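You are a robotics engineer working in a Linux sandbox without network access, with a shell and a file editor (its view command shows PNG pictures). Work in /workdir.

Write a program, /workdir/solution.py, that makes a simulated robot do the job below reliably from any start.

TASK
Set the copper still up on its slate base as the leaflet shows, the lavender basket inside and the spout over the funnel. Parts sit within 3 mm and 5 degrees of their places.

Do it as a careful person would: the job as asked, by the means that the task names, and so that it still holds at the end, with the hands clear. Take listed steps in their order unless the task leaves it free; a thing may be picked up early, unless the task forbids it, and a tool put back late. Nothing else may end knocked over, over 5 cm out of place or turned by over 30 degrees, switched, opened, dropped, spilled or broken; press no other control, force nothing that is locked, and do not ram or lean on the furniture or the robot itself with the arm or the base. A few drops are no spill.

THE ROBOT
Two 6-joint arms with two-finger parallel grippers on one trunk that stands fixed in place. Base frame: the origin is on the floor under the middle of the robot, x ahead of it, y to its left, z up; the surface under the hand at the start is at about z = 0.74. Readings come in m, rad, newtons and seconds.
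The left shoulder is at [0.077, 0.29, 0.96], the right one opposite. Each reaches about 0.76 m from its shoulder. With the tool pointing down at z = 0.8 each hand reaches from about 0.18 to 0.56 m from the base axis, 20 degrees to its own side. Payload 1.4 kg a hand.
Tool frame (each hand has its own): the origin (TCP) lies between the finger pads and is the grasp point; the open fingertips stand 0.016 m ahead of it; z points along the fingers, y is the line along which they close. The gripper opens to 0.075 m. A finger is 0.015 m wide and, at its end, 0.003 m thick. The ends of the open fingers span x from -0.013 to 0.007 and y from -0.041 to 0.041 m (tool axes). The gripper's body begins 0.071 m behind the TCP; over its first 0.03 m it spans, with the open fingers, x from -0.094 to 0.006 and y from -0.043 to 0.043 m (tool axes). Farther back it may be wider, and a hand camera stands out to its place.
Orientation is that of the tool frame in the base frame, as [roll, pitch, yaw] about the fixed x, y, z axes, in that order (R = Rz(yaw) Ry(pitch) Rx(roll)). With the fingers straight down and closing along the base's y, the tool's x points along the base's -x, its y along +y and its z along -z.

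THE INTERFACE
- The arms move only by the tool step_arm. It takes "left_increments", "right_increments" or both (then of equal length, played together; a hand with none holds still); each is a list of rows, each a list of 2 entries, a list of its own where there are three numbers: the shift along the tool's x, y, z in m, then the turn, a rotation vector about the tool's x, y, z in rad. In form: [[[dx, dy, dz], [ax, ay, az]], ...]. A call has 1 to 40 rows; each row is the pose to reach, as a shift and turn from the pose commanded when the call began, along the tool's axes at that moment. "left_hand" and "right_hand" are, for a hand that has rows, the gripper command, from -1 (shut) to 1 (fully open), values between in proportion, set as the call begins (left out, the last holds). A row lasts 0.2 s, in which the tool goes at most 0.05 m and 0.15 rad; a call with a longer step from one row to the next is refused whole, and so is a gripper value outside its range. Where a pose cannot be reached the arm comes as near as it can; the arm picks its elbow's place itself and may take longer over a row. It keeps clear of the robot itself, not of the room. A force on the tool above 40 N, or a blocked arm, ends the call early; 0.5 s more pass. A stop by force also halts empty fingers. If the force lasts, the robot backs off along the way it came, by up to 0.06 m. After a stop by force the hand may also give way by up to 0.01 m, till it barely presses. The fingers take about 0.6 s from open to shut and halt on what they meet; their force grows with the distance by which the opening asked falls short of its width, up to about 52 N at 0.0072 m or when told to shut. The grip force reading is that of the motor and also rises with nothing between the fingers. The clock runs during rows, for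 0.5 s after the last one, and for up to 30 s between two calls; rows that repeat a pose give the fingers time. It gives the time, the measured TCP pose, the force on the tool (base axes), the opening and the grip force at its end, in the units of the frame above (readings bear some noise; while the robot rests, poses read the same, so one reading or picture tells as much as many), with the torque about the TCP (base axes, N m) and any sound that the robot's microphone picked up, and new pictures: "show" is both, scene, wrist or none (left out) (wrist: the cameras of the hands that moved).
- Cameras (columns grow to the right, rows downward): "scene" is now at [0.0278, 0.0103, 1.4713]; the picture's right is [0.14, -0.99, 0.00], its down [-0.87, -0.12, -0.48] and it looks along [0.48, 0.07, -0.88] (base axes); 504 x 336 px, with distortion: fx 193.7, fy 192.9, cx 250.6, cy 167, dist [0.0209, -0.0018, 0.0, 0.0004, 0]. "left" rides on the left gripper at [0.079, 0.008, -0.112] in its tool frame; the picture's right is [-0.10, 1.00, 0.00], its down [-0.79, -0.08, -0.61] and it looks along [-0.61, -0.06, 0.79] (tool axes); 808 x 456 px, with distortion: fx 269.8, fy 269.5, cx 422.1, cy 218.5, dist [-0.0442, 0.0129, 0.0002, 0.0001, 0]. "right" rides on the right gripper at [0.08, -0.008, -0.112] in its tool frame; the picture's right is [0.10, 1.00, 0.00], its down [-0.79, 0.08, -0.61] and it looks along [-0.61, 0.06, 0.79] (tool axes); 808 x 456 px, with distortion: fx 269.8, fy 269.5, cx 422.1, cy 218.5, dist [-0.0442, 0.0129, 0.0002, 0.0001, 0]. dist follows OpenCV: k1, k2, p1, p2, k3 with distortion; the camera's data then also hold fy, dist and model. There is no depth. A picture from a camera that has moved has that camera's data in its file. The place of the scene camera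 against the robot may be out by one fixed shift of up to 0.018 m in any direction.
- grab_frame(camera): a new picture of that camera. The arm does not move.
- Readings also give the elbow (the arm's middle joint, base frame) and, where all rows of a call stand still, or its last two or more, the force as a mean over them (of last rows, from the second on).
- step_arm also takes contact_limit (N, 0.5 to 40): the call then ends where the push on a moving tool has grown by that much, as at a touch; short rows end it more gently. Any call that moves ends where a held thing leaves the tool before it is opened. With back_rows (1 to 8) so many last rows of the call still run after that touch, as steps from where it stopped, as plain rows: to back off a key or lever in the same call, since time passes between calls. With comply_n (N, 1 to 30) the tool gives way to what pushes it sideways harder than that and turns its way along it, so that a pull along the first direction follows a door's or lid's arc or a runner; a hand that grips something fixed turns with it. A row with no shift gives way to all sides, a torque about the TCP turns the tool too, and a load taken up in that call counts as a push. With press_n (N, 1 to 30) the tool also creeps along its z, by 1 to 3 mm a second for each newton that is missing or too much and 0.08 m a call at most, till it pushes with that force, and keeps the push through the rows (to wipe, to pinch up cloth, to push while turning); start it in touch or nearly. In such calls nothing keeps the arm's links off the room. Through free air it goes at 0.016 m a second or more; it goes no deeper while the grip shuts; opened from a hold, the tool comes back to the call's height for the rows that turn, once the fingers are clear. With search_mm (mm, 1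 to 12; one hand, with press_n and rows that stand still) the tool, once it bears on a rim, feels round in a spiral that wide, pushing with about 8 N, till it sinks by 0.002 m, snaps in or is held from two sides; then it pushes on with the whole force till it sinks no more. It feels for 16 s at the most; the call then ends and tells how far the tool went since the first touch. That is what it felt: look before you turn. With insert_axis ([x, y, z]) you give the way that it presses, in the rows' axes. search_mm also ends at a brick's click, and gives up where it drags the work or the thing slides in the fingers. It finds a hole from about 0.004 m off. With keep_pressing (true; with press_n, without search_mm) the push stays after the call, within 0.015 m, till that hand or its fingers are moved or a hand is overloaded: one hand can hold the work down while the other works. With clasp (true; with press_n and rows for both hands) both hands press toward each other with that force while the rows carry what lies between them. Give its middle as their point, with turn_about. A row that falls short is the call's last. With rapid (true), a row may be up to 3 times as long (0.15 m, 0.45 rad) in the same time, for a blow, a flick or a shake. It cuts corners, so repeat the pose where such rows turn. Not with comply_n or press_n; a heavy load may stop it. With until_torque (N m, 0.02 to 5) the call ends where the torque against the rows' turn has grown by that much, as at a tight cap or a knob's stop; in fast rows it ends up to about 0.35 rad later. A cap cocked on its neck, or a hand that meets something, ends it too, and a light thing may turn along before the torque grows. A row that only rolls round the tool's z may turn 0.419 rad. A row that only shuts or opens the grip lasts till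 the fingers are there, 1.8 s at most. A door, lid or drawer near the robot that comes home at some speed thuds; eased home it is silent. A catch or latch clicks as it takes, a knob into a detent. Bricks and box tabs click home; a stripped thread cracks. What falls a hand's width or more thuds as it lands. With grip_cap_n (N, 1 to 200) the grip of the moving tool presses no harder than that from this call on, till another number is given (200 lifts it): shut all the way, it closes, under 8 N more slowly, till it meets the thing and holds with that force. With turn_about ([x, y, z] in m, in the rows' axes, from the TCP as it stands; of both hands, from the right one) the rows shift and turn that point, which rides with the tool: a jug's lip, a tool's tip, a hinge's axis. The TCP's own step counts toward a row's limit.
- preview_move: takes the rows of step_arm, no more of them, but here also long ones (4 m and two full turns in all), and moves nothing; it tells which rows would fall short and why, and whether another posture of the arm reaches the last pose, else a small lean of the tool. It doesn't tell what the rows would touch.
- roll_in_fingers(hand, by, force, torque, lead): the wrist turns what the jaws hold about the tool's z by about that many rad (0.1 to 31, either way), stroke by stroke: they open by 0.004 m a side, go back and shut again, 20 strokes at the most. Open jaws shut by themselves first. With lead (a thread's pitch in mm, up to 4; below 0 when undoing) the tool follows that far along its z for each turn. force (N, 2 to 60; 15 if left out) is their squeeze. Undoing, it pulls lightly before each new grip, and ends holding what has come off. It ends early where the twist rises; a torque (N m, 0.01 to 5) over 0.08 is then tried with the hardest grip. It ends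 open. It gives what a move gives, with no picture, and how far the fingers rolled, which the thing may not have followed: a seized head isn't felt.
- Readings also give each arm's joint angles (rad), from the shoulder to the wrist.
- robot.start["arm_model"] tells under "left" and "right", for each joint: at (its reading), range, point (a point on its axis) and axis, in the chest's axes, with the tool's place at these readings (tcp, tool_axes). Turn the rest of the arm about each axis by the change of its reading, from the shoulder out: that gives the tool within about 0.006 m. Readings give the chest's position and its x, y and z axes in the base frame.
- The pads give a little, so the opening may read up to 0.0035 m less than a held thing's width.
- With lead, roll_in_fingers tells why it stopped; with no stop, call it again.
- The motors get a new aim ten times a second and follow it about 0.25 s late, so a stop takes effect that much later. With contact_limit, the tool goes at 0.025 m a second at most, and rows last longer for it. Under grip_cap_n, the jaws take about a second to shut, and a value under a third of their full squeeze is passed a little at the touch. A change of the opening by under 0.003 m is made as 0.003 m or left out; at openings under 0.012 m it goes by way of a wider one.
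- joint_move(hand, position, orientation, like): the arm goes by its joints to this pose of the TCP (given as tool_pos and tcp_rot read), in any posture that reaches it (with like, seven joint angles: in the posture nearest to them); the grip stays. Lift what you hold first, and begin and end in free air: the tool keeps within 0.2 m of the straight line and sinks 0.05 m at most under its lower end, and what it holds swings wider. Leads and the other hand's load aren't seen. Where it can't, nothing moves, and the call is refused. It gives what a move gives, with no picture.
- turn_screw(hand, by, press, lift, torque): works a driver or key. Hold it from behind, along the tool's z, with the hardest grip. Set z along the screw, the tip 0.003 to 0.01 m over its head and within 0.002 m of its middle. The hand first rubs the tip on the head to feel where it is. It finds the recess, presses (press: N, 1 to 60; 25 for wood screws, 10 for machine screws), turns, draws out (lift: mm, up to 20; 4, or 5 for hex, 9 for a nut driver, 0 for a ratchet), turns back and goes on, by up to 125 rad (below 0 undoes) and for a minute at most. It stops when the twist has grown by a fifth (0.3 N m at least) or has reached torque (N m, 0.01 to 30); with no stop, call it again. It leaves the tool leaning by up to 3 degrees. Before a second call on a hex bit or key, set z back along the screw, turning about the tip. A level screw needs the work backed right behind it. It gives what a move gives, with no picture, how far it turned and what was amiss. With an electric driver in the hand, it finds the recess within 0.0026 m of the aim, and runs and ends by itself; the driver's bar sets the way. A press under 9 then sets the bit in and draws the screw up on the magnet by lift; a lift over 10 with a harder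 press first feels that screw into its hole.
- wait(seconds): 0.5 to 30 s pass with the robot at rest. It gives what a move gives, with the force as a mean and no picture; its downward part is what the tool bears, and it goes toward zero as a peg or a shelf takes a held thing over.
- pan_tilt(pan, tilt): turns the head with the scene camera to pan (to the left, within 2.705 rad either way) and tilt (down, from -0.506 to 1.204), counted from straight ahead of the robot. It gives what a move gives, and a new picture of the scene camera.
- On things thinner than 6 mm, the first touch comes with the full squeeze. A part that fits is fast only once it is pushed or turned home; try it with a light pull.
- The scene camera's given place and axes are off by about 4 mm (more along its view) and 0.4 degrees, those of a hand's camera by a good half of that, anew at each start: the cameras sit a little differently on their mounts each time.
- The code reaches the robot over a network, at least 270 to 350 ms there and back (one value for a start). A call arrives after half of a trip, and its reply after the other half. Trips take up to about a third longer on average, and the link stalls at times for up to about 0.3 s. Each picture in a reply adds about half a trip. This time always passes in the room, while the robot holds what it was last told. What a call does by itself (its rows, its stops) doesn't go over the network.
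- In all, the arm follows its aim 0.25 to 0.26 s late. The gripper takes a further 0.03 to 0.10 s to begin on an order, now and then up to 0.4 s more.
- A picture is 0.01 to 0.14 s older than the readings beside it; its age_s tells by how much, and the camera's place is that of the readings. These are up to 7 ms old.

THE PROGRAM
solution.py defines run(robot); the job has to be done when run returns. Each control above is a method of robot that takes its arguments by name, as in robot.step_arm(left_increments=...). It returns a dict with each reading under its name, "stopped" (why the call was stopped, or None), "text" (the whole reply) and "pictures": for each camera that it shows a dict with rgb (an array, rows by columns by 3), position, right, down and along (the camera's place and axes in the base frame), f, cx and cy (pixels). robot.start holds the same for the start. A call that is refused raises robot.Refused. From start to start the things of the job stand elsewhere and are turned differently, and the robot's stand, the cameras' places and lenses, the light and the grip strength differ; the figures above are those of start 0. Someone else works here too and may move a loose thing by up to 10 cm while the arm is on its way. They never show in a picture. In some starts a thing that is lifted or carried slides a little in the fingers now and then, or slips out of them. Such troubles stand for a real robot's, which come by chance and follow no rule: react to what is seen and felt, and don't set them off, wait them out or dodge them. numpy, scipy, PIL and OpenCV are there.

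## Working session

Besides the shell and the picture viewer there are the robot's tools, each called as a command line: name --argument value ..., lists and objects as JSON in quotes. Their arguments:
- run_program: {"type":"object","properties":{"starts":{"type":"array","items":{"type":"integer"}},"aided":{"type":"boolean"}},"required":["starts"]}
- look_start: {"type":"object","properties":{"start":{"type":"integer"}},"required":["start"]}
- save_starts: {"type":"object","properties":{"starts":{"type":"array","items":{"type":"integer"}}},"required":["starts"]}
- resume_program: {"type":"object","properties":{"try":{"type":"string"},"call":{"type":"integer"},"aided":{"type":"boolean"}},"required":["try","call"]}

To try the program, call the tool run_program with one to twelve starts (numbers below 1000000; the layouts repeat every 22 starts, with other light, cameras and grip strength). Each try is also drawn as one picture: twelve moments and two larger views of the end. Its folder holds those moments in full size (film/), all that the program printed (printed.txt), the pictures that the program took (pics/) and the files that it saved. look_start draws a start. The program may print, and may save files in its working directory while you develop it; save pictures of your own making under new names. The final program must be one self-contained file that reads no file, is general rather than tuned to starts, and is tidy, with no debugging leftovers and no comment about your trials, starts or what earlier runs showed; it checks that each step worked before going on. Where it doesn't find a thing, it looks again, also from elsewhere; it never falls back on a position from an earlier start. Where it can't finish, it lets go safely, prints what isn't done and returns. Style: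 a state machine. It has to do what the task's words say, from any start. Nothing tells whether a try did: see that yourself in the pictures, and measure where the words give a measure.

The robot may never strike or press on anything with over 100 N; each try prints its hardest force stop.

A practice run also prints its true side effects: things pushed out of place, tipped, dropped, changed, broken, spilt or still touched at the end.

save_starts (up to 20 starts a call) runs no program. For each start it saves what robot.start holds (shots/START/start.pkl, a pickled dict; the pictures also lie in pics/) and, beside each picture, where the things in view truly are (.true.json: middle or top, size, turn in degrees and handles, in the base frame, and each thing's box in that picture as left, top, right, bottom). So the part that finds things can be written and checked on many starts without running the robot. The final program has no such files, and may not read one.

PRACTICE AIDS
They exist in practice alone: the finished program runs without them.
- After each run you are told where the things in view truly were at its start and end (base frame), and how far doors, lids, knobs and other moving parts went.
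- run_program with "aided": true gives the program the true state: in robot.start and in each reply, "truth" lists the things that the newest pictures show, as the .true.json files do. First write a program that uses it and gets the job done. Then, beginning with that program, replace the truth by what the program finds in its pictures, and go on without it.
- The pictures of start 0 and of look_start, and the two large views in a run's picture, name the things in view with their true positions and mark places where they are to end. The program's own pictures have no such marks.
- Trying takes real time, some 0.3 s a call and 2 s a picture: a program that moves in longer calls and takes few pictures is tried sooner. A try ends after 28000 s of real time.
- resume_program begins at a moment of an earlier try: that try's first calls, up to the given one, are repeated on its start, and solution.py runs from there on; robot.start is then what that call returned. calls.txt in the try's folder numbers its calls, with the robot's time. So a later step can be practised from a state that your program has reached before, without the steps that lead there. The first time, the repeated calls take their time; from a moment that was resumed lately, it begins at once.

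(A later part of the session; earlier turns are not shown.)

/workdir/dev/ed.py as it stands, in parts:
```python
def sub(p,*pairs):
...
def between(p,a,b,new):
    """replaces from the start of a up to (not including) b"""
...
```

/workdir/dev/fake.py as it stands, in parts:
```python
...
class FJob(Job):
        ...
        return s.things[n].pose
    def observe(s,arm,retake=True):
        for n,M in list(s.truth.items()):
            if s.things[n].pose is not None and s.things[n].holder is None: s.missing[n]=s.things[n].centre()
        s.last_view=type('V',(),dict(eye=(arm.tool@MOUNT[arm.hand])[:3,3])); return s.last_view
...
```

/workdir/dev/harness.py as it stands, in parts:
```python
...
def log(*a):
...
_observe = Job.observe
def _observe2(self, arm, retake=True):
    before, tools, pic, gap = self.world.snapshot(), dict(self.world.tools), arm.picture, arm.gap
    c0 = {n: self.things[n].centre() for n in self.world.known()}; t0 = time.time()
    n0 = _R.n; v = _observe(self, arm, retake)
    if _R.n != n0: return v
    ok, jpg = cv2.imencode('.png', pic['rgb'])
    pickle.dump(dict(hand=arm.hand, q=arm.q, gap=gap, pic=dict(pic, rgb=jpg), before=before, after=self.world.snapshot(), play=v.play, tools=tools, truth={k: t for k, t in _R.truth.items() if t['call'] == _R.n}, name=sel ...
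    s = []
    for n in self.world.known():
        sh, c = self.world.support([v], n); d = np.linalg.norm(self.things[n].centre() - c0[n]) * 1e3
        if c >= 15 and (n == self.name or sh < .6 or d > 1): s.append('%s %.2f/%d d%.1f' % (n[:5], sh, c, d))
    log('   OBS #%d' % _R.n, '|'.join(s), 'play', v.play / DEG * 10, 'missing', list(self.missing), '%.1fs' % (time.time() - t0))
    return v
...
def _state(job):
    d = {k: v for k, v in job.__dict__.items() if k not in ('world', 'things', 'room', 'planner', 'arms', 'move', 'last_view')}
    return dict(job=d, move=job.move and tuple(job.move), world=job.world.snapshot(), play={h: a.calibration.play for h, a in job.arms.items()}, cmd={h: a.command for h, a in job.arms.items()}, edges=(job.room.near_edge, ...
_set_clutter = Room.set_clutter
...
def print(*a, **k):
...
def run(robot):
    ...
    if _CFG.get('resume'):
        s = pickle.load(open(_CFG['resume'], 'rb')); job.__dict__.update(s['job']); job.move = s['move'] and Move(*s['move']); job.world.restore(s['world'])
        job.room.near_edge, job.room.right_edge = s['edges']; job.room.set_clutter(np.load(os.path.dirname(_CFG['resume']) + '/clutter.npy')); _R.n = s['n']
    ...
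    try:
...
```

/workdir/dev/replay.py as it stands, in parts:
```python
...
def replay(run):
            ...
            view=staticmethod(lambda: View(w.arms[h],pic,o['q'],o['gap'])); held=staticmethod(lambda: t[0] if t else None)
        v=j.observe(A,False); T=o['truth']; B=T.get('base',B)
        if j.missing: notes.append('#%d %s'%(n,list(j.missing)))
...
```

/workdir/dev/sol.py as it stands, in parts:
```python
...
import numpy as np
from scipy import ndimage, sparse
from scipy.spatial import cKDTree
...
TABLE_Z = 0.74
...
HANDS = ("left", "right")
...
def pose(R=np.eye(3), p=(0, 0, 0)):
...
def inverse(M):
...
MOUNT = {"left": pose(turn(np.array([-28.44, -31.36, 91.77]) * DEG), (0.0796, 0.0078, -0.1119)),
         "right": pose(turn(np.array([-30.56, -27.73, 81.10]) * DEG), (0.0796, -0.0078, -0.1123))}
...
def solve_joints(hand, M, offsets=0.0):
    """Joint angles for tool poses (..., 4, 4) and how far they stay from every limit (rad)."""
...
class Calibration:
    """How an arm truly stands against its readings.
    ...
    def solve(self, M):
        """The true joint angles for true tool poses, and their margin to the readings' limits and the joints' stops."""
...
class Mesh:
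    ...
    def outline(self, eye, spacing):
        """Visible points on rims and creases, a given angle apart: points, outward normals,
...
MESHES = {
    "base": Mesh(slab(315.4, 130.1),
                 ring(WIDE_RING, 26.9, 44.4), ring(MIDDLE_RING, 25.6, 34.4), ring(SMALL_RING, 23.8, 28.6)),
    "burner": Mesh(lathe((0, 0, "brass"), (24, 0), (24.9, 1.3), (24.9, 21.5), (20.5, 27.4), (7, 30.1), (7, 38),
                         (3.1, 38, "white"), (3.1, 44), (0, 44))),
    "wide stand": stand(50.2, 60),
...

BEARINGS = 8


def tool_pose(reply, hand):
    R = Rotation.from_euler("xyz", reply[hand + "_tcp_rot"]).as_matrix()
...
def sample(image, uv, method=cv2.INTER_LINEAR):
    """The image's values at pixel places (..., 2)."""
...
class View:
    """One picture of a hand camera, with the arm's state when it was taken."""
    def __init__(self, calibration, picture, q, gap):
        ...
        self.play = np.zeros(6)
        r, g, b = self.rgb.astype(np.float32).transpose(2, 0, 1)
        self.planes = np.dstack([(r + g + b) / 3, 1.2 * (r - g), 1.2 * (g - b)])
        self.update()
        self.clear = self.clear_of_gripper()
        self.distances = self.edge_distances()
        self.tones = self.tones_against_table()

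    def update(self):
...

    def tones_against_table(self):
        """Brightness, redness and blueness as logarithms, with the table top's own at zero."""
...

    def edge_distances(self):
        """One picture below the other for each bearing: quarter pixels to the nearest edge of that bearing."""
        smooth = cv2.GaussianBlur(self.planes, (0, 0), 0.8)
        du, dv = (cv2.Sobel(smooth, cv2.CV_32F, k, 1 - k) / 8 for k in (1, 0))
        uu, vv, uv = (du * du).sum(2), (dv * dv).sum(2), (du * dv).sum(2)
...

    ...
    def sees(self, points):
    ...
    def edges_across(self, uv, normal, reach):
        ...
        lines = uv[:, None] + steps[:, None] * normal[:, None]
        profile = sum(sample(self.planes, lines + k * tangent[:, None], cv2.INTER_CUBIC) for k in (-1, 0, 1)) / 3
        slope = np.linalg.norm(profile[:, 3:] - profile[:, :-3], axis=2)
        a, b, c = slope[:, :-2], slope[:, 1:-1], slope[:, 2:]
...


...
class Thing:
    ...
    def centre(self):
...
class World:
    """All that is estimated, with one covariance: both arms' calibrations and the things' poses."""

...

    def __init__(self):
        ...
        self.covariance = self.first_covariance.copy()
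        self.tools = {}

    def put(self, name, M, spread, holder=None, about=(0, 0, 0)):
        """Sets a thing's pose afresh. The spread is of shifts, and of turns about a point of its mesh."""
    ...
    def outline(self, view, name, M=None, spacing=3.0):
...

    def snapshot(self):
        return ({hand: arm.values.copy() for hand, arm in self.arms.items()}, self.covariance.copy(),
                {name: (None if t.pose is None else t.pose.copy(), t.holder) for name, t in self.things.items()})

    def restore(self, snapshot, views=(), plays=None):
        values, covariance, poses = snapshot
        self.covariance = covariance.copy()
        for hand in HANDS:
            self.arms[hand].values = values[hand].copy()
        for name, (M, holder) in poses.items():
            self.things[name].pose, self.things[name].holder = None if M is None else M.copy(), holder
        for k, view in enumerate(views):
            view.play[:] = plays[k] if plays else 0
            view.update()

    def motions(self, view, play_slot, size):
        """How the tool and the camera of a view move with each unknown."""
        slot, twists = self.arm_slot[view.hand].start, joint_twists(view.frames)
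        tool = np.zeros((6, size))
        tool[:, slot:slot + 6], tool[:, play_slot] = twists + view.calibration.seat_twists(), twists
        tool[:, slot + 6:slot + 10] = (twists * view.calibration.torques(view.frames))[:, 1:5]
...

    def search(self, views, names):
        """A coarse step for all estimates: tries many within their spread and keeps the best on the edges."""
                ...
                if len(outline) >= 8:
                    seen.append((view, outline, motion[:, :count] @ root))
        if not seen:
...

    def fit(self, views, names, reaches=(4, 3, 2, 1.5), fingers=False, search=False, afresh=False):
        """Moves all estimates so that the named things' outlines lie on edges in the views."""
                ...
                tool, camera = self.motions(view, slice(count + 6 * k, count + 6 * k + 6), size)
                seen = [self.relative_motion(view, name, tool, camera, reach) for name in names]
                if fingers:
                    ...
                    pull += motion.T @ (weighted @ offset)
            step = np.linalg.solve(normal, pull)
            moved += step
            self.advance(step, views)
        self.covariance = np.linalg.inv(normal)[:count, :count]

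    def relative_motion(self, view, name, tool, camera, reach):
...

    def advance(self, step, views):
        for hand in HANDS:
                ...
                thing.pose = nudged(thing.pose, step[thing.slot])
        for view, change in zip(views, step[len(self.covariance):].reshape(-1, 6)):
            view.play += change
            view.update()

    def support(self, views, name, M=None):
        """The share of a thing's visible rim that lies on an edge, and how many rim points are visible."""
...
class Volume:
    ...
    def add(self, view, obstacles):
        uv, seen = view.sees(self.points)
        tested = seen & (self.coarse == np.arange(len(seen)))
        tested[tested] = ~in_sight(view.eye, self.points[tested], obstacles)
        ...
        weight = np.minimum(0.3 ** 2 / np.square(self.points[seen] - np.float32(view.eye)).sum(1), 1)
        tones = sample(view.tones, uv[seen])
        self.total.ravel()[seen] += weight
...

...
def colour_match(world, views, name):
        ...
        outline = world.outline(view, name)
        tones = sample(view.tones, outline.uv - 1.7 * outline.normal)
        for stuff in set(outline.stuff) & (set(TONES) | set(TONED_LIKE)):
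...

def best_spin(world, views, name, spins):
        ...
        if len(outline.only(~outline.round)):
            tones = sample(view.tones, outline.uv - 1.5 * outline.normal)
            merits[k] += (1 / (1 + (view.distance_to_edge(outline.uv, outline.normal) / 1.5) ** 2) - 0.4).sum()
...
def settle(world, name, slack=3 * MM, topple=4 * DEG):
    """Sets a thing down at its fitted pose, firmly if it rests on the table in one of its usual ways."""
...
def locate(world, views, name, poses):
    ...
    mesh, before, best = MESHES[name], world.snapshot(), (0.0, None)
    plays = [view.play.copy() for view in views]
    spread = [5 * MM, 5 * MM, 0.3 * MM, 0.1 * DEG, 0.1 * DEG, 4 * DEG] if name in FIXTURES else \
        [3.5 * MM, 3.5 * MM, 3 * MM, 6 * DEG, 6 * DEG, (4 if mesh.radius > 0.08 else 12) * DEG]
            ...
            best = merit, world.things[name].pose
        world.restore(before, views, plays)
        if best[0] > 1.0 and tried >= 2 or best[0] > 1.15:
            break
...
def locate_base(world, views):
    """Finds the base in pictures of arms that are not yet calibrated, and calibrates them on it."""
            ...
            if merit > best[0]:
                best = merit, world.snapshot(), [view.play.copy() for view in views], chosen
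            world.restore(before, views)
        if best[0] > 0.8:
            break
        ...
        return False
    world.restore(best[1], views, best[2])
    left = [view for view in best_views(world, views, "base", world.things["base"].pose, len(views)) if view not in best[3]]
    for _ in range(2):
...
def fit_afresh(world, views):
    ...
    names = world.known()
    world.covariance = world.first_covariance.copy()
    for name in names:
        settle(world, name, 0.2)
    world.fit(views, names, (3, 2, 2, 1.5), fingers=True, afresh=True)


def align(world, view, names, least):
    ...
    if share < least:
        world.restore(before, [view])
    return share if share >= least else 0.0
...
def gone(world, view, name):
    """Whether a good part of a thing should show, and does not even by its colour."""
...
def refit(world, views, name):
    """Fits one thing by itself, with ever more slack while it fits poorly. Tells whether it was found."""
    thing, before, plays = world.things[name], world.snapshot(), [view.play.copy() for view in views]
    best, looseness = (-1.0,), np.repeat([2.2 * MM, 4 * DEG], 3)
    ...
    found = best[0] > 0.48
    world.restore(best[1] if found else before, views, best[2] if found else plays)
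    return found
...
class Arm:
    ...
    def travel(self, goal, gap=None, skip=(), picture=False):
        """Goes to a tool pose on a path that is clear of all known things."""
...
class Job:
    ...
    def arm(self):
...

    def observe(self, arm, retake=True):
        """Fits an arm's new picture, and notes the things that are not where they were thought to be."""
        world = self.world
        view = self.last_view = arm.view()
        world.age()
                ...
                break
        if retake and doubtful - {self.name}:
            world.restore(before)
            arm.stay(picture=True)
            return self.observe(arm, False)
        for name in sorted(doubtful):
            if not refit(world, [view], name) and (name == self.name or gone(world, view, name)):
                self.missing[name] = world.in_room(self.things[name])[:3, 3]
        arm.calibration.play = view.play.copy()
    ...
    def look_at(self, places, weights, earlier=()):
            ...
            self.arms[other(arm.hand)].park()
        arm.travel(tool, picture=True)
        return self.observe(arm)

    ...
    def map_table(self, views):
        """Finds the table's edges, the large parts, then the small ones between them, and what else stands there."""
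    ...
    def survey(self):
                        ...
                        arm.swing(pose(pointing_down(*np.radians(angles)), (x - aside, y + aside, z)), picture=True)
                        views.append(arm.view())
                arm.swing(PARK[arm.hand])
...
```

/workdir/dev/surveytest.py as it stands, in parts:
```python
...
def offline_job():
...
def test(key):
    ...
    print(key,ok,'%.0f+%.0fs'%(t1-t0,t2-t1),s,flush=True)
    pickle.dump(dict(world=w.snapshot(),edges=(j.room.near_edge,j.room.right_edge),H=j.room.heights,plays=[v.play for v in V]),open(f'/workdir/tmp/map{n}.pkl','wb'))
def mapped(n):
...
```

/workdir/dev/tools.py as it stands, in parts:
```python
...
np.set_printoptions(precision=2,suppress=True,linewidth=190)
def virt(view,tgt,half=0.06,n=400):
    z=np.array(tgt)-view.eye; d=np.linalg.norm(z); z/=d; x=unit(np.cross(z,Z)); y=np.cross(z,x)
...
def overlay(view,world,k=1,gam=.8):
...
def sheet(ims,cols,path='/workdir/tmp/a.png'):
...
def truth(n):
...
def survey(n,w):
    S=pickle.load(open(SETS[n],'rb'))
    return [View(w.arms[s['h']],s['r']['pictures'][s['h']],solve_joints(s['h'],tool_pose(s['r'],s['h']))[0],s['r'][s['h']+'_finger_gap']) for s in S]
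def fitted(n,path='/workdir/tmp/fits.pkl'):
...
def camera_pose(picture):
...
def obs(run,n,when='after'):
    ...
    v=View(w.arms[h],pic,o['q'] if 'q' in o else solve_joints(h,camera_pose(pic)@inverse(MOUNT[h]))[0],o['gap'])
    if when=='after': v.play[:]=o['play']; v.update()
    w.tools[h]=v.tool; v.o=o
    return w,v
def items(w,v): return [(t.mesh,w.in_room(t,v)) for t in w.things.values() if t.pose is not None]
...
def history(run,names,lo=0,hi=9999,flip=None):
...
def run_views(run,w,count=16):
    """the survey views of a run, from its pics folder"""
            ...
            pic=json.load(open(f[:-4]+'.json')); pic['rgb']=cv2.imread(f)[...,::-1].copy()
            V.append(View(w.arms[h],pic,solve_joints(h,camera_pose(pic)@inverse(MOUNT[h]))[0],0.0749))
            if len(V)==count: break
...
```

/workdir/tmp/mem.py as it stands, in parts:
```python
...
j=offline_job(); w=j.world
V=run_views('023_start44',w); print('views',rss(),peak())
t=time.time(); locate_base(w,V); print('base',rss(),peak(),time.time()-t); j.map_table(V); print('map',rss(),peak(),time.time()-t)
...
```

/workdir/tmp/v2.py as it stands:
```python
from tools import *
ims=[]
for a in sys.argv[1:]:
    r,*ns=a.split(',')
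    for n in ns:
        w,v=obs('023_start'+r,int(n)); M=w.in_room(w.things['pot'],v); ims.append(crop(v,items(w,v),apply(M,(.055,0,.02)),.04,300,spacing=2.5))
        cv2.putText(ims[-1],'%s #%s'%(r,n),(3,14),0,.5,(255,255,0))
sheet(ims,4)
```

View /workdir/tmp/a.png

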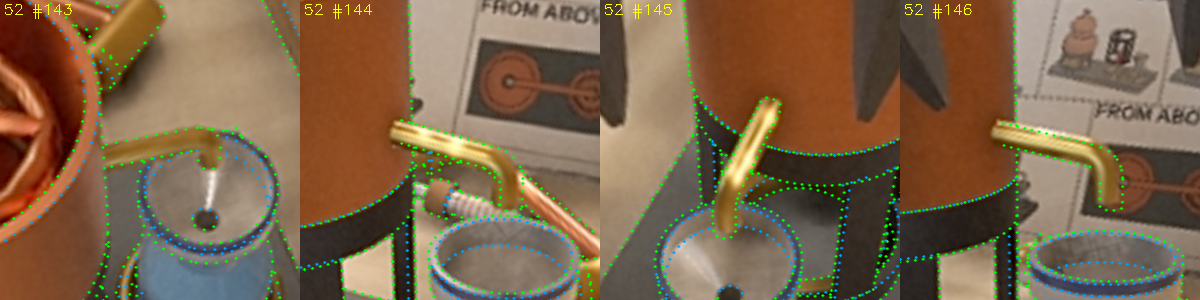

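```bash
cd /workdir && ./lg 023_start62 176 193 | cut -c1-170; ./py -c "
from tools import *
history('023_start62',['pot'],170,200)"; ./py tmp/v2.py 62,175,176,182,190,191,213,244,246
```

```text
 #176 l rows 4 [-1 -3 -4 11 8 -9] F [-1 3 2] gap 40.9 miss [ 1.6 0.9 -2.1] 0.4deg
 OBS #176 pot 0.77/235 d0.0 [] 0.7s
GRASP pot #176 t=679 
 #177 l rows 5 [-3 -1 -7 12 5 -3] F [-1 3 0] gap 40.9 miss [ 2.5 1.8 -2.8] 0.2deg
 #178 l rows 2 [-4 -9 8 1 6 -7] F [0 1 0] gap 40.9 miss [ 1. -1.1 1.5] 0.2deg
 #179 l rows 2 [ -4 -15 19 -7 7 -9] F [ 0 -1 0] gap 40.9 miss [ 1.1 -0.4 0. ] 0.2deg
 #180 l rows 1 [ -4 -14 17 -5 6 -8] F [1 0 0] gap 22.7
LIFT pot #180 t=686 
 #181 l rows 7 [ -4 -37 -7 -27 -15 3] F [ 0 -3 -3] gap 22.5 miss [-0.9 1.9 -5.9] 0.9deg
CARRY pot #181 t=688 
 #182 l rows 26 [ 2 -3 -17 23 45 13] F [ 0 0 -2] gap 21.8 miss [travel] 3.2
 OBS #182 tall 0.91/23 d1.0|pot 0.74/259 d2.3 [] 1.7s
LOWER pot #182 t=695 
 #183 l rows 3 [ -1 -2 -15 26 37 18] F [-1 1 -2] gap 21.8 miss [ 2.7 2.3 -1.8] 0.9deg
 #184 l rows 2 [-3 -8 -6 17 44 15] F [ 0 0 -2] gap 21.8 miss [ 1. 2.3 -1.7] 0.6deg
 #185 l rows 2 [ -3 -17 -4 16 44 11] F [ 2 1 -3] gap 21.8 miss [ 1.2 0.4 -1.5] 0.3deg
 #186 l rows 2 [ -3 -21 -2 5 40 -3] F [-1 0 -3] gap 21.8 miss [-0.5 0.1 -0.3] 0.2deg
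 #187 l rows 4 [-2 -9 -2 -1 38 -2] F [-3 2 -1] gap 21.8 miss [-1.1 0.3 2.1] 0.1deg
RELEASE pot #187 t=705 
 #188 l rows 1 [-1 -1 4 -1 5 -2] F [ 6 -1 2] gap 21.8
 #189 l rows 1 [-1 -3 7 -5 5 0] F [-2 1 0] gap 40.9
 #190 l rows 6 [ 2 -4 12 -5 5 2] F [-4 0 -1] gap 40.9 miss [16.5 -4.4 -5.2] 5.1deg
 OBS #190 pot 0.89/204 d1.4 [] 0.9s
CHECK pot #190 t=710 
 SITS [0.6 1.6 0.5] tilt 0.3 yaw 1.6
 #191 l rows 25 [ 2 3 4 0 8 -10] F [ 0 -1 1] gap 40.9 miss [travel] 1.6
 OBS #191 pot 0.90/158 d0.1 [] 0.8s
PLAN pipe #191 t=717 
APPROACH pipe #191 t=717 right table cost 9.2 lean 46/27
 #192 l rows 15 [ 1 7 -10 8 2 6] F [1 0 1] gap 40.9 miss [travel] 0.9
 #193 r rows 9 [-4 8 -5 -2 -6 -2] F [-1 1 0] gap 29.6 miss [travel] 0.5
 OBS #193 pipe 0.91/152 d0.0 [] 0.6s

170 r  | pot true [-178.  -203.5   58. ] yaw 66 tilt 90 err [-0.6  0.5 -0.1] 1.5
172 r  | pot true [-178.  -203.5   58. ] yaw 66 tilt 90 err [-0.5  0.4  0.1] 1.7
173 r  | pot true [-178.  -203.5   58. ] yaw 66 tilt 90 err [-0.6  0.4 -0. ] 1.7
175 l  | pot true [-178.  -203.5   58. ] yaw 66 tilt 90 err [-0.8  0.4 -0.1] 1.6
176 l  | pot true [-178.  -203.5   58. ] yaw 66 tilt 90 err [-0.9  0.4 -0.1] 1.6
182 l  | pot* true [ 65.4   0.9 162. ] yaw 7 tilt 1 err [-0.  -0.6  1.1] -3.3
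190 l  | pot true [ 64.6   1.5 145. ] yaw 4 tilt 0 err [0.6 0.5 0.5] -2.4
191 l  | pot true [ 64.6   1.5 145. ] yaw 4 tilt 0 err [0.7 0.4 0.7] -2.5
193 r  | pot true [ 64.6   1.5 145. ] yaw 4 tilt 0 err [0.9 0.2 0.6] -2.5
194 r  | pot true [ 64.6   1.5 145. ] yaw 4 tilt 0 err [0.5 0.1 0.7] -2.6
198 r  | pot true [ 64.6   1.5 145. ] yaw 4 tilt 0 err [0.5 0.1 0.7] -2.6
```

View /workdir/tmp/a.png

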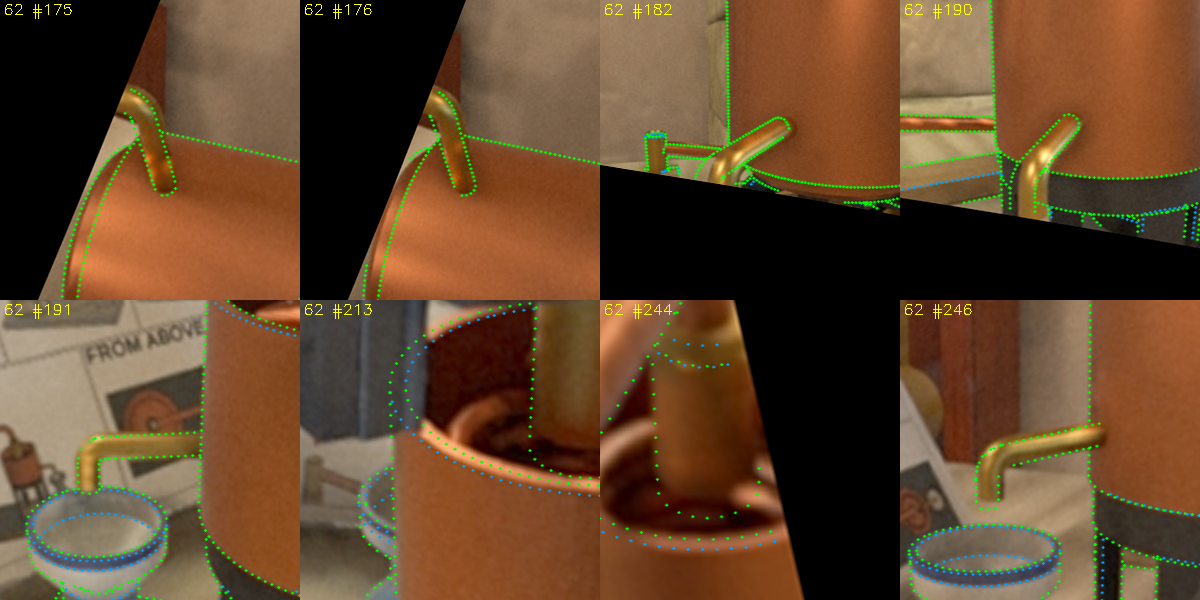

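```bash
cd /workdir && cp -r src tmp/src_v15 && (time ./rp 023) 2>&1 | cut -c1-220
```

```text
023_start45 rms 0.58 p99 1.4 {} #24 ['basket'] #27 ['basket'] #29 ['basket'] #39 ['basket']
023_start46 rms 0.70 p99 2.2 {'bask': 23}
023_start47 rms 0.61 p99 1.9 {}
023_start48 rms 0.58 p99 1.6 {} #178 ['pipe'] #191 ['pipe'] #194 ['pipe'] #197 ['pipe'] #200 ['pipe'] #208 ['pipe']
023_start50 rms 0.91 p99 2.4 {'boil': 3, 'dome': 10, 'flas': 4, 'funn': 2, 'pot': 5, 'pipe': 1, 'ther': 4}
023_start52 rms 0.56 p99 2.2 {'burn': 2, 'pot': 3, 'dome': 2, 'pipe': 1}
023_start55 rms 0.65 p99 2.3 {'burn': 3, 'pot': 3, 'pipe': 1, 'ther': 2}
023_start62 rms 1.35 p99 7.3 {'burn': 26, 'pot': 19, 'ther': 2} #161 ['base', 'block', 'pipe', 'tall stand']
023_start64 rms 0.60 p99 1.6 {} #68 ['basket']

real	2m56.076s
user	5m23.753s
sys	0m3.202s
```

```bash
cd /workdir && cat > tmp/e2.py <<'EOF'
from ed import *
sub('00','from scipy import ndimage, sparse','from scipy import linalg, ndimage, sparse')
sub('40','''BEARINGS = 8
''','''BEARINGS = 8
PLANES = np.float32([[1 / 3, 1.2, 0], [1 / 3, -1.2, 1.2], [1 / 3, 0, -1.2]])  # from red, green and blue
TONE_PLANES = np.float32([[1 / 3, 1, 0], [1 / 3, -1, -1], [1 / 3, 0, 1]])
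''','''        r, g, b = self.rgb.astype(np.float32).transpose(2, 0, 1)
        self.planes = np.dstack([(r + g + b) / 3, 1.2 * (r - g), 1.2 * (g - b)])
        self.update()
''','''        self.update()
''','''        self.tones = self.tones_against_table()
''','''        self.soft, self.table_tones = cv2.GaussianBlur(self.rgb, (0, 0), 0.6), np.float32(0)
        self.table_tones = self.tones_of_table()
''','''        smooth = cv2.GaussianBlur(self.planes, (0, 0), 0.8)
''','''        smooth = cv2.GaussianBlur(self.rgb @ PLANES, (0, 0), 0.8)
''','''        profile = sum(sample(self.planes, lines + k * tangent[:, None], cv2.INTER_CUBIC) for k in (-1, 0, 1)) / 3
''','''        profile = sum(sample(self.rgb, lines + k * tangent[:, None], cv2.INTER_CUBIC) @ PLANES for k in (-1, 0, 1)) / 3
''')
between('40','    def tones_against_table','    def edge_distances','''    def tones(self, uv):
        """Brightness, redness and blueness at pixel places as logarithms, with the table top's own at zero."""
        return np.log(sample(self.soft, uv) + np.float32(8)) @ TONE_PLANES - self.table_tones

    def tones_of_table(self):
        uv, seen = self.sees(np.mgrid[0.18:0.62:0.008, -0.25:0.55:0.008, TABLE_Z:1].reshape(3, -1).T)
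        table = self.tones(uv[seen] if seen.sum() > 100 else np.argwhere(self.clear.T)[::50])
        low, high = np.percentile(table[:, 0], (45, 90))
        return np.median(table[(table[:, 0] >= low) & (table[:, 0] <= high)], 0)

''')
sub('40','''    """All that is estimated, with one covariance: both arms' calibrations and the things' poses."""''',
'''    """All that is estimated, with one covariance: both arms' calibrations, the things' poses and some views' play."""''',
'''        self.tools = {}

''','''        self.tools, self.views = {}, []

    def play_slot(self, view):
        first = len(self.first_covariance) + 6 * self.views.index(view)
        return slice(first, first + 6)

    def admit(self, view, earlier=()):
        """Makes a new view's play one of the unknowns, and drops that of all others but some earlier ones."""
        kept = [each for each in self.views if each in earlier]
        index = np.r_[(slice(len(self.first_covariance)), *map(self.play_slot, kept))]
        self.covariance = linalg.block_diag(self.covariance[np.ix_(index, index)], np.diag(Calibration.PLAY ** 2))
        self.views = kept + [view]
        return view

''')
between('40','    def snapshot','        """How the tool and the camera','''    def snapshot(self):
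        return ({hand: arm.values.copy() for hand, arm in self.arms.items()}, self.covariance.copy(),
                {name: (None if t.pose is None else t.pose.copy(), t.holder) for name, t in self.things.items()},
                {view: view.play.copy() for view in self.views})

    def restore(self, snapshot):
        values, covariance, poses, plays = snapshot
        self.covariance, self.views = covariance.copy(), list(plays)
        for hand in HANDS:
            self.arms[hand].values = values[hand].copy()
        for name, (M, holder) in poses.items():
            self.things[name].pose, self.things[name].holder = None if M is None else M.copy(), holder
        for view, play in plays.items():
            view.play[:] = play
            view.update()

    def motions(self, view):
''')
sub('40','''        tool = np.zeros((6, size))
        tool[:, slot:slot + 6], tool[:, play_slot] =''','''        tool = np.zeros((6, len(self.covariance)))
        tool[:, slot:slot + 6], tool[:, self.play_slot(view)] =''',
'''            view.update()
            tool, camera = self.motions(view, slice(count, count + 6), count + 6)
''','''            tool, camera = self.motions(view)
''','motion[:, :count] @ root','motion @ root')
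between('40','    def fit(self','                seen = [self.relative_motion','''    def fit(self, views, names, reaches=(4, 3, 2, 1.5), fingers=False, search=False, moved=0.0):
        """Moves all estimates so that the named things' outlines lie on edges in the views.

        They may begin by having moved away from the middle of their spread.
        """
        prior, moved = np.linalg.inv(self.covariance), moved + np.zeros(len(self.covariance))
        if search:
            moved += self.advance(self.search(views, names))
        for reach in reaches:
            normal, pull = prior.copy(), -prior @ moved
            for view in views:
                tool, camera = self.motions(view)
''')
sub('40','''            step = np.linalg.solve(normal, pull)
            moved += step
            self.advance(step, views)
        self.covariance = np.linalg.inv(normal)[:count, :count]
''','''            moved += self.advance(np.linalg.solve(normal, pull))
        self.covariance = np.linalg.inv(normal)
''','def advance(self, step, views):','def advance(self, step):','''        for view, change in zip(views, step[len(self.covariance):].reshape(-1, 6)):
            view.play += change
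            view.update()
''','''        for view in self.views:
            view.play += step[self.play_slot(view)]
            view.update()
        return step
''')
sub('50','''        uv, seen = view.sees(self.points)
''','''        uv, seen = map(np.concatenate, zip(*map(view.sees, np.array_split(self.points, 24))))
''','tones = sample(view.tones, uv[seen])','tones = view.tones(uv[seen])','sample(view.tones, outline.uv - 1.7 * outline.normal)','view.tones(outline.uv - 1.7 * outline.normal)',
'sample(view.tones, outline.uv - 1.5 * outline.normal)','view.tones(outline.uv - 1.5 * outline.normal)',
'''    plays = [view.play.copy() for view in views]
    spread''','''    spread''','''        world.restore(before, views, plays)
        if best[0] > 1.0''','''        world.restore(before)
        if best[0] > 1.0''','world.snapshot(), [view.play.copy() for view in views], chosen','world.snapshot(), chosen','world.restore(before, views)\n','world.restore(before)\n',
'world.restore(best[1], views, best[2])','world.restore(best[1])','not in best[3]','not in best[2]',
'''    world.covariance = world.first_covariance.copy()
    for name in names:
        settle(world, name, 0.2)
    world.fit(views, names, (3, 2, 2, 1.5), fingers=True, afresh=True)
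''','''    world.covariance = linalg.block_diag(world.first_covariance, *(np.diag(Calibration.PLAY ** 2) for _ in world.views))
    for name in names:
        settle(world, name, 0.2)
    moved = [arm.values - arm.USUAL for arm in world.arms.values()] + [np.zeros(6 * len(MESHES))] + [v.play for v in world.views]
    world.fit(views, names, (3, 2, 2, 1.5), fingers=True, moved=np.concatenate(moved))
''','world.restore(before, [view])','world.restore(before)',
'thing, before, plays = world.things[name], world.snapshot(), [view.play.copy() for view in views]','thing, before = world.things[name], world.snapshot()',
'''        world.restore(before, views, plays)
        if slack''','''        world.restore(before)
        if slack''','best = merit, world.snapshot(), [view.play.copy() for view in views]\n','best = merit, world.snapshot()\n',
'world.restore(best[1] if found else before, views, best[2] if found else plays)','world.restore(best[1] if found else before)')
sub('80','def observe(self, arm, retake=True):','def observe(self, arm, earlier=(), retake=True):','view = self.last_view = arm.view()','view = self.last_view = world.admit(arm.view(), earlier)',
'world.restore(before, [view])','world.restore(before)','return self.observe(arm, False)','return self.observe(arm, earlier, False)',
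'''        arm.travel(tool, picture=True)
        return self.observe(arm)''','''        arm.travel(tool, picture=True)
        return self.observe(arm, earlier)''','views.append(arm.view())','views.append(self.world.admit(arm.view(), views))')
sub('80','''        for name in sorted(doubtful):
            if not refit(world, [view], name) and (name == self.name or gone(world, view, name)):
''','''        for name in sorted(doubtful, key=lambda name: (name != self.name, name)):
            if name != self.name and self.missing:
                break  # what is missing may stand in front of it
            if not refit(world, [view], name) and (name == self.name or gone(world, view, name)):
''','if retake and doubtful - {self.name}:','if retake and doubtful - {self.name} and not self.missing:')
# dev side
sub('/workdir/dev/tools.py','def virt(','''_restore0=World.restore
World.restore=lambda s,snap,*a: _restore0(s,snap if len(snap)==4 else (*snap,{}))
def bare(w):
    v,c,p,_=w.snapshot(); n=len(w.first_covariance); return v,c[:n,:n],p,{}
def virt(''',"""    if when=='after': v.play[:]=o['play']; v.update()
""","""    w.admit(v)
    if when=='after': v.play[:]=o['play']; v.update()
""","V.append(View(w.arms[h],pic,solve_joints(h,camera_pose(pic)@inverse(MOUNT[h]))[0],0.0749))","V.append(w.admit(View(w.arms[h],pic,solve_joints(h,camera_pose(pic)@inverse(MOUNT[h]))[0],0.0749),V))",
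"""    return [View(w.arms[s['h']],s['r']['pictures'][s['h']],solve_joints(s['h'],tool_pose(s['r'],s['h']))[0],s['r'][s['h']+'_finger_gap']) for s in S]""",
"""    return [w.admit(View(w.arms[s['h']],s['r']['pictures'][s['h']],solve_joints(s['h'],tool_pose(s['r'],s['h']))[0],s['r'][s['h']+'_finger_gap']),w.views) for s in S]""")
sub('/workdir/dev/surveytest.py','world=w.snapshot()','world=bare(w)')
sub('/workdir/dev/replay.py','j.observe(A,False)','j.observe(A,(),False)')
sub('/workdir/dev/fake.py','def observe(s,arm,retake=True)','def observe(s,arm,earlier=(),retake=True)')
sub('/workdir/dev/harness.py','''def _observe2(self, arm, retake=True):
    before, tools, pic, gap = self.world.snapshot(),''','''def _bare(w):
    v, c, p, _ = w.snapshot(); n = len(w.first_covariance); return v, c[:n, :n], p, {}
def _observe2(self, arm, earlier=(), retake=True):
    before, tools, pic, gap = _bare(self.world),''','_observe(self, arm, retake)','_observe(self, arm, earlier, retake)','after=self.world.snapshot()','after=_bare(self.world)','world=job.world.snapshot()','world=_bare(job.world)',
"job.world.restore(s['world'])","job.world.restore((*s['world'][:3], {}))")
EOF
./py tmp/e2.py && python build.py && grep -n "views, plays\|\.planes\|view.tones," dev/sol.py; sed -i 's/023_start44/023_start45/' tmp/mem.py; ./py tmp/mem.py | head -12; (time ./rp 023) 2>&1 | cut -c1-220
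```

```text
start 12
import 82 82
views 215 237
   add rss 272 peak 263 -> 272
   __init__ rss 257 peak 237 -> 273
base 218 273 4.118927240371704
   add rss 293 peak 280 -> 326
   add rss 293 peak 326 -> 331
   __init__ rss 323 peak 276 -> 334
map 254 334 37.11555075645447
free 254
burner 254 334
023_start45 rms 0.57 p99 1.5 {} #24 ['basket'] #27 ['basket'] #29 ['basket'] #39 ['basket']
023_start46 rms 0.55 p99 1.5 {}
023_start47 rms 0.54 p99 1.6 {}
023_start48 rms 0.59 p99 1.7 {} #178 ['pipe'] #191 ['pipe'] #197 ['pipe'] #208 ['pipe']
023_start50 rms 0.85 p99 1.9 {'pipe': 2, 'ther': 3}
023_start52 rms 0.52 p99 1.3 {'pot': 2, 'dome': 2}
023_start55 rms 0.89 p99 3.1 {'burn': 36, 'ther': 1}
023_start62 rms 0.59 p99 1.8 {'pot': 10, 'ther': 3} #161 ['base']
023_start64 rms 0.58 p99 1.5 {} #68 ['basket']

real	2m27.950s
user	4m22.745s
sys	0m2.739sTraceback (most recent call last):
  File "/workdir/tmp/mem.py", line 24, in <module>
    j.planner.time_to_fetch(n); m=j.planner.choose(n,j.place(n),ANY_WAY); print(n,rss(),peak())
    ~~~~~~~~~~~~~~~~~~~~~~~^^^
  File "/workdir/dev/sol.py", line 1564, in time_to_fetch
    steps, at_its_turn = list(SEATS)[:list(SEATS).index(name)], cost(name)
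                                                                ~~~~^^^^^^
  File "/workdir/dev/sol.py", line 1560, in cost
    costs = np.min([table["cost"] + self.rate(hand, name, M, table) for hand in HANDS], 0).ravel()
                                    ~~~~~~~~~^^^^^^^^^^^^^^^^^^^^^^
  File "/workdir/dev/sol.py", line 1521, in rate
    tools = M @ table["tool"]
            ~~^~~~~~~~~~~~~~~
ValueError: matmul: Input operand 0 does not have enough dimensions (has 0, gufunc core with signature (n?,k),(k,m?)->(n?,m?) requires 1)
```

```bash
cd /workdir && mkdir -p tmp/maps_old && cp tmp/map*.pkl tmp/maps_old/ && cp -r tmp/dead/* runs/ && cat > st <<'EOF'
#!/bin/bash
cd /workdir; ls -d "$@" | sed 's/runs.//' | xargs -P2 -n1 ./py dev/surveytest.py | sort | cut -c1-250
EOF
chmod +x st; time ./st runs/023*; ./lg 023_start45 20 40 | grep -v rows | cut -c1-200
```

```text
023_start44 True 7+25s 
023_start45 True 6+41s  MISSING pipe MISSING thermometer MISSING block
023_start46 True 7+24s 
023_start47 True 6+17s 
023_start48 True 7+22s 
023_start50 True 7+40s  MISSING pipe
023_start52 True 6+20s 
023_start53 True 6+22s 
023_start55 True 4+26s 
023_start60 True 5+22s 
023_start62 True 4+15s 
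023_start64 True 4+21s 

TAKE_STOCK the still #20 t=69 
 OBS #21 ['block', 'pipe', 'thermometer'] 1.5s
 OBS #22 ['block', 'pipe', 'thermometer'] 2.5s
 OBS #24 baske 0.07/123 d0.0 ['pipe', 'thermometer', 'basket'] 1.4s
 FAR #25 3.8
 OBS #27 baske 0.04/82 d0.1 ['pipe', 'thermometer', 'basket'] 1.9s
 OBS #29 baske 0.00/82 d0.0 ['pipe', 'thermometer', 'basket'] 3.1s
 OBS #30 baske 0.09/23 d0.0 ['pipe', 'thermometer', 'basket'] 0.5s
 OBS #31 ['thermometer', 'basket'] 1.6s
 OBS #32 pipe 0.89/61 d1.8 ['thermometer', 'basket'] 1.7s
 OBS #35 wide 0.55/99 d0.1|baske 0.00/46 d0.0 ['thermometer', 'basket'] 2.3s
 OBS #36 ['thermometer', 'basket'] 1.1s
 FAR #37 3.6
 OBS #37 funne 0.48/25 d0.0 ['thermometer', 'basket'] 0.6s
 OBS #39 baske 0.12/65 d0.0|funne 0.57/21 d0.1 ['thermometer', 'basket'] 1.5s
 OBS #40 ['basket'] 0.4s

real	3m32.636s
user	6m30.125s
sys	0m5.141s
```

```bash
cd /workdir && cat > tmp/s1.py <<'EOF'
from surveytest import *
import sol
run=sys.argv[1]; j=offline_job(); w=j.world; V=run_views(run,w); T=truth(int(run.split('start')[1]))
_cm=sol.colour_match; L=[]
def cm(world,views,name):
    r=_cm(world,views,name); sh,c=world.support(views,name); L.append((name,sh,c,r,world.things[name].centre())); return r
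sol.colour_match=cm
locate_base(w,V); j.map_table(V)
for k in sys.argv[2:]:
    print(k,'true',T.get(k,{}).get('centre'),[ '%.2f/%d c%.2f %s'%(a[1],a[2],a[3],a[4][:2]) for a in L if a[0]==k][:7])
print('edges',j.room.near_edge,j.room.right_edge,[round(float(w.support([v],'base')[0]),2) for v in V])
print([v.table_tones.round(2) for v in V[::4]])
sheet([cv2.resize(overlay(v,w),None,fx=.66,fy=.66,interpolation=cv2.INTER_AREA) for v in (V[1],V[5],V[8],V[10],V[12],V[14])],3)
EOF
./py tmp/s1.py 023_start45 block basket pipe thermometer
```

```text
block true [0.418, -0.222, 0.762] ['0.39/883 c0.33 [ 0.42 -0.22]', '0.36/874 c0.30 [ 0.4  -0.22]', '0.47/784 c0.38 [ 0.41 -0.22]', '0.57/779 c0.43 [ 0.42 -0.22]', '0.39/687 c0.39 [ 0.39 -0.22]', '0.41/754 c0.39 [ 0.45 -0.22]']
basket true [0.444, 0.218, 0.769] ['0.85/336 c0.51 [0.44 0.22]', '0.22/285 c0.38 [0.63 0.02]', '0.20/283 c0.47 [0.64 0.09]']
pipe true [0.485, -0.222, 0.786] ['0.21/346 c0.32 [0.54 0.28]', '0.23/344 c0.26 [0.55 0.27]', '0.28/211 c0.17 [0.49 0.19]', '0.19/400 c0.21 [0.52 0.24]', '0.24/433 c0.26 [0.52 0.25]', '0.24/322 c0.23 [0.53 0.26]', '0.13/450 c0.11 [ 0.41 -0.3 ]']
thermometer true [0.458, -0.261, 0.749] ['0.24/203 c0.49 [ 0.25 -0.24]', '0.20/197 c0.23 [ 0.26 -0.23]', '0.19/204 c0.22 [ 0.4  -0.22]', '0.26/205 c0.46 [ 0.25 -0.24]', '0.25/198 c0.23 [ 0.28 -0.25]', '0.45/133 c0.29 [0.62 0.06]']
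edges 0.208 -0.408 [0.97, 0.97, 0.93, 0.89, 0.94, 0.97, 0.99, 0.0, 0.91, 0.9, 0.85, 0.86, 0.82, 0.89, 0.94, 0.95]
[array([ 4.85,  0.27, -0.36], dtype=float32), array([ 4.76,  0.29, -0.37], dtype=float32), array([ 4.86,  0.19, -0.3 ], dtype=float32), array([ 5.04,  0.18, -0.3 ], dtype=float32)]
```

View /workdir/tmp/a.png

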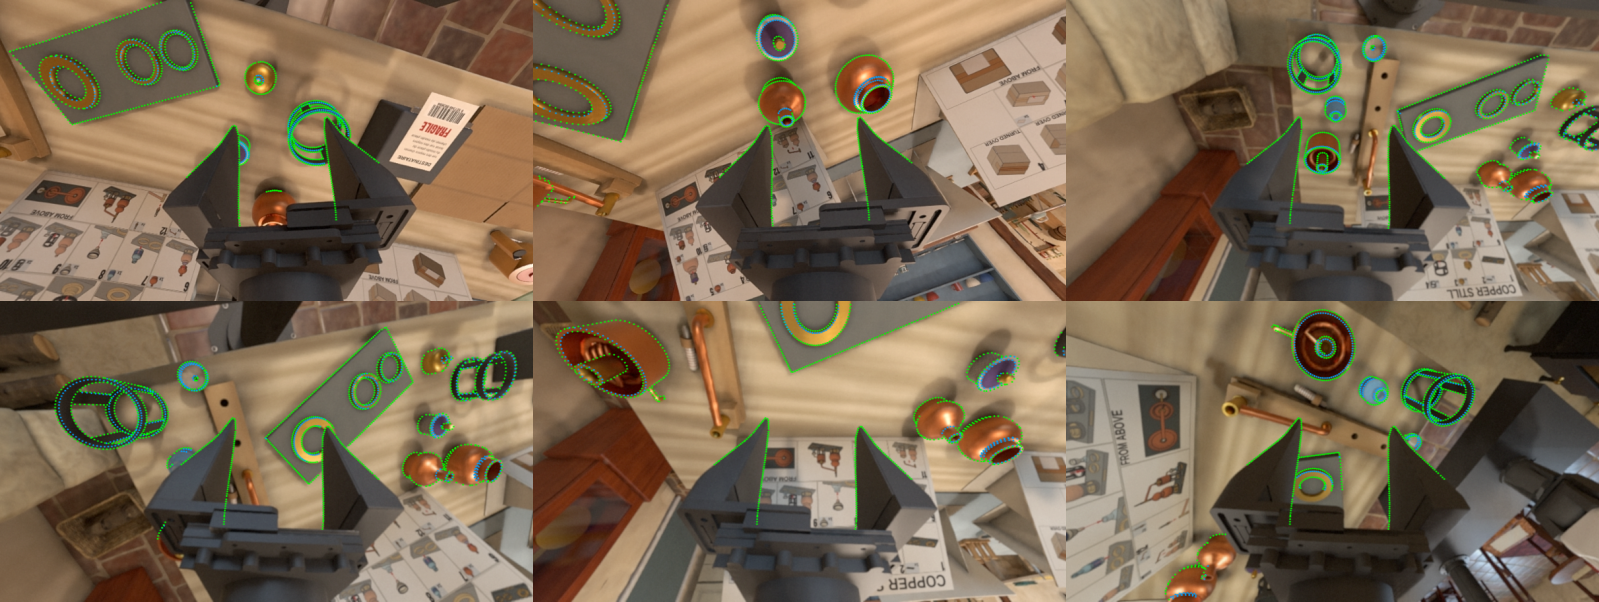

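```bash
cd /workdir && ./py tmp/s1.py 023_start50 block pipe thermometer; ./lg 023_start50 20 30 | grep -v rows | cut -c1-200
```

```text
block true [0.468, -0.322, 0.762] ['0.69/834 c0.51 [ 0.46 -0.32]', '0.63/823 c0.48 [ 0.45 -0.32]', '0.94/728 c0.55 [ 0.47 -0.32]']
pipe true [0.629, -0.181, 0.75] ['0.21/503 c0.06 [ 0.54 -0.31]', '0.43/446 c0.26 [ 0.61 -0.18]', '0.32/484 c0.26 [ 0.61 -0.19]', '0.43/512 c0.25 [ 0.61 -0.18]', '0.35/423 c0.20 [ 0.61 -0.18]', '0.15/286 c0.18 [ 0.55 -0.45]', '0.12/313 c0.19 [ 0.55 -0.45]']
thermometer true [0.564, -0.192, 0.749] ['0.19/118 c0.26 [ 0.47 -0.33]', '0.23/130 c0.21 [ 0.41 -0.32]', '0.18/136 c0.24 [ 0.33 -0.33]', '0.84/166 c0.53 [ 0.56 -0.19]']
edges 0.26 -0.508 [0.97, 0.98, 0.95, 0.95, 0.93, 0.95, 1.0, 0.0, 0.93, 0.97, 0.89, 0.97, 0.89, 0.84, 0.87, 0.87]
[array([ 4.96,  0.21, -0.32], dtype=float32), array([ 4.91,  0.17, -0.34], dtype=float32), array([ 5.  ,  0.2 , -0.34], dtype=float32), array([ 4.89,  0.19, -0.33], dtype=float32)]

TAKE_STOCK the still #20 t=100 
 FAR #21 5.3
 OBS #22 block 0.33/156 d0.1 ['pipe'] 2.8s
 OBS #23 ['pipe'] 0.5s
PLAN burner #23 t=144 
APPROACH burner #23 t=144 right seat cost 1.7 lean 10/10
 OBS #24 burne 0.82/74 d0.1 [] 0.3s
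 OBS #25 burne 0.88/104 d0.1 [] 1.9s
GRASP burner #25 t=173 
LIFT burner #27 t=180 
CARRY burner #28 t=182 
 OBS #29 burne 0.87/100 d0.2 [] 1.0s
LOWER burner #29 t=185 
```

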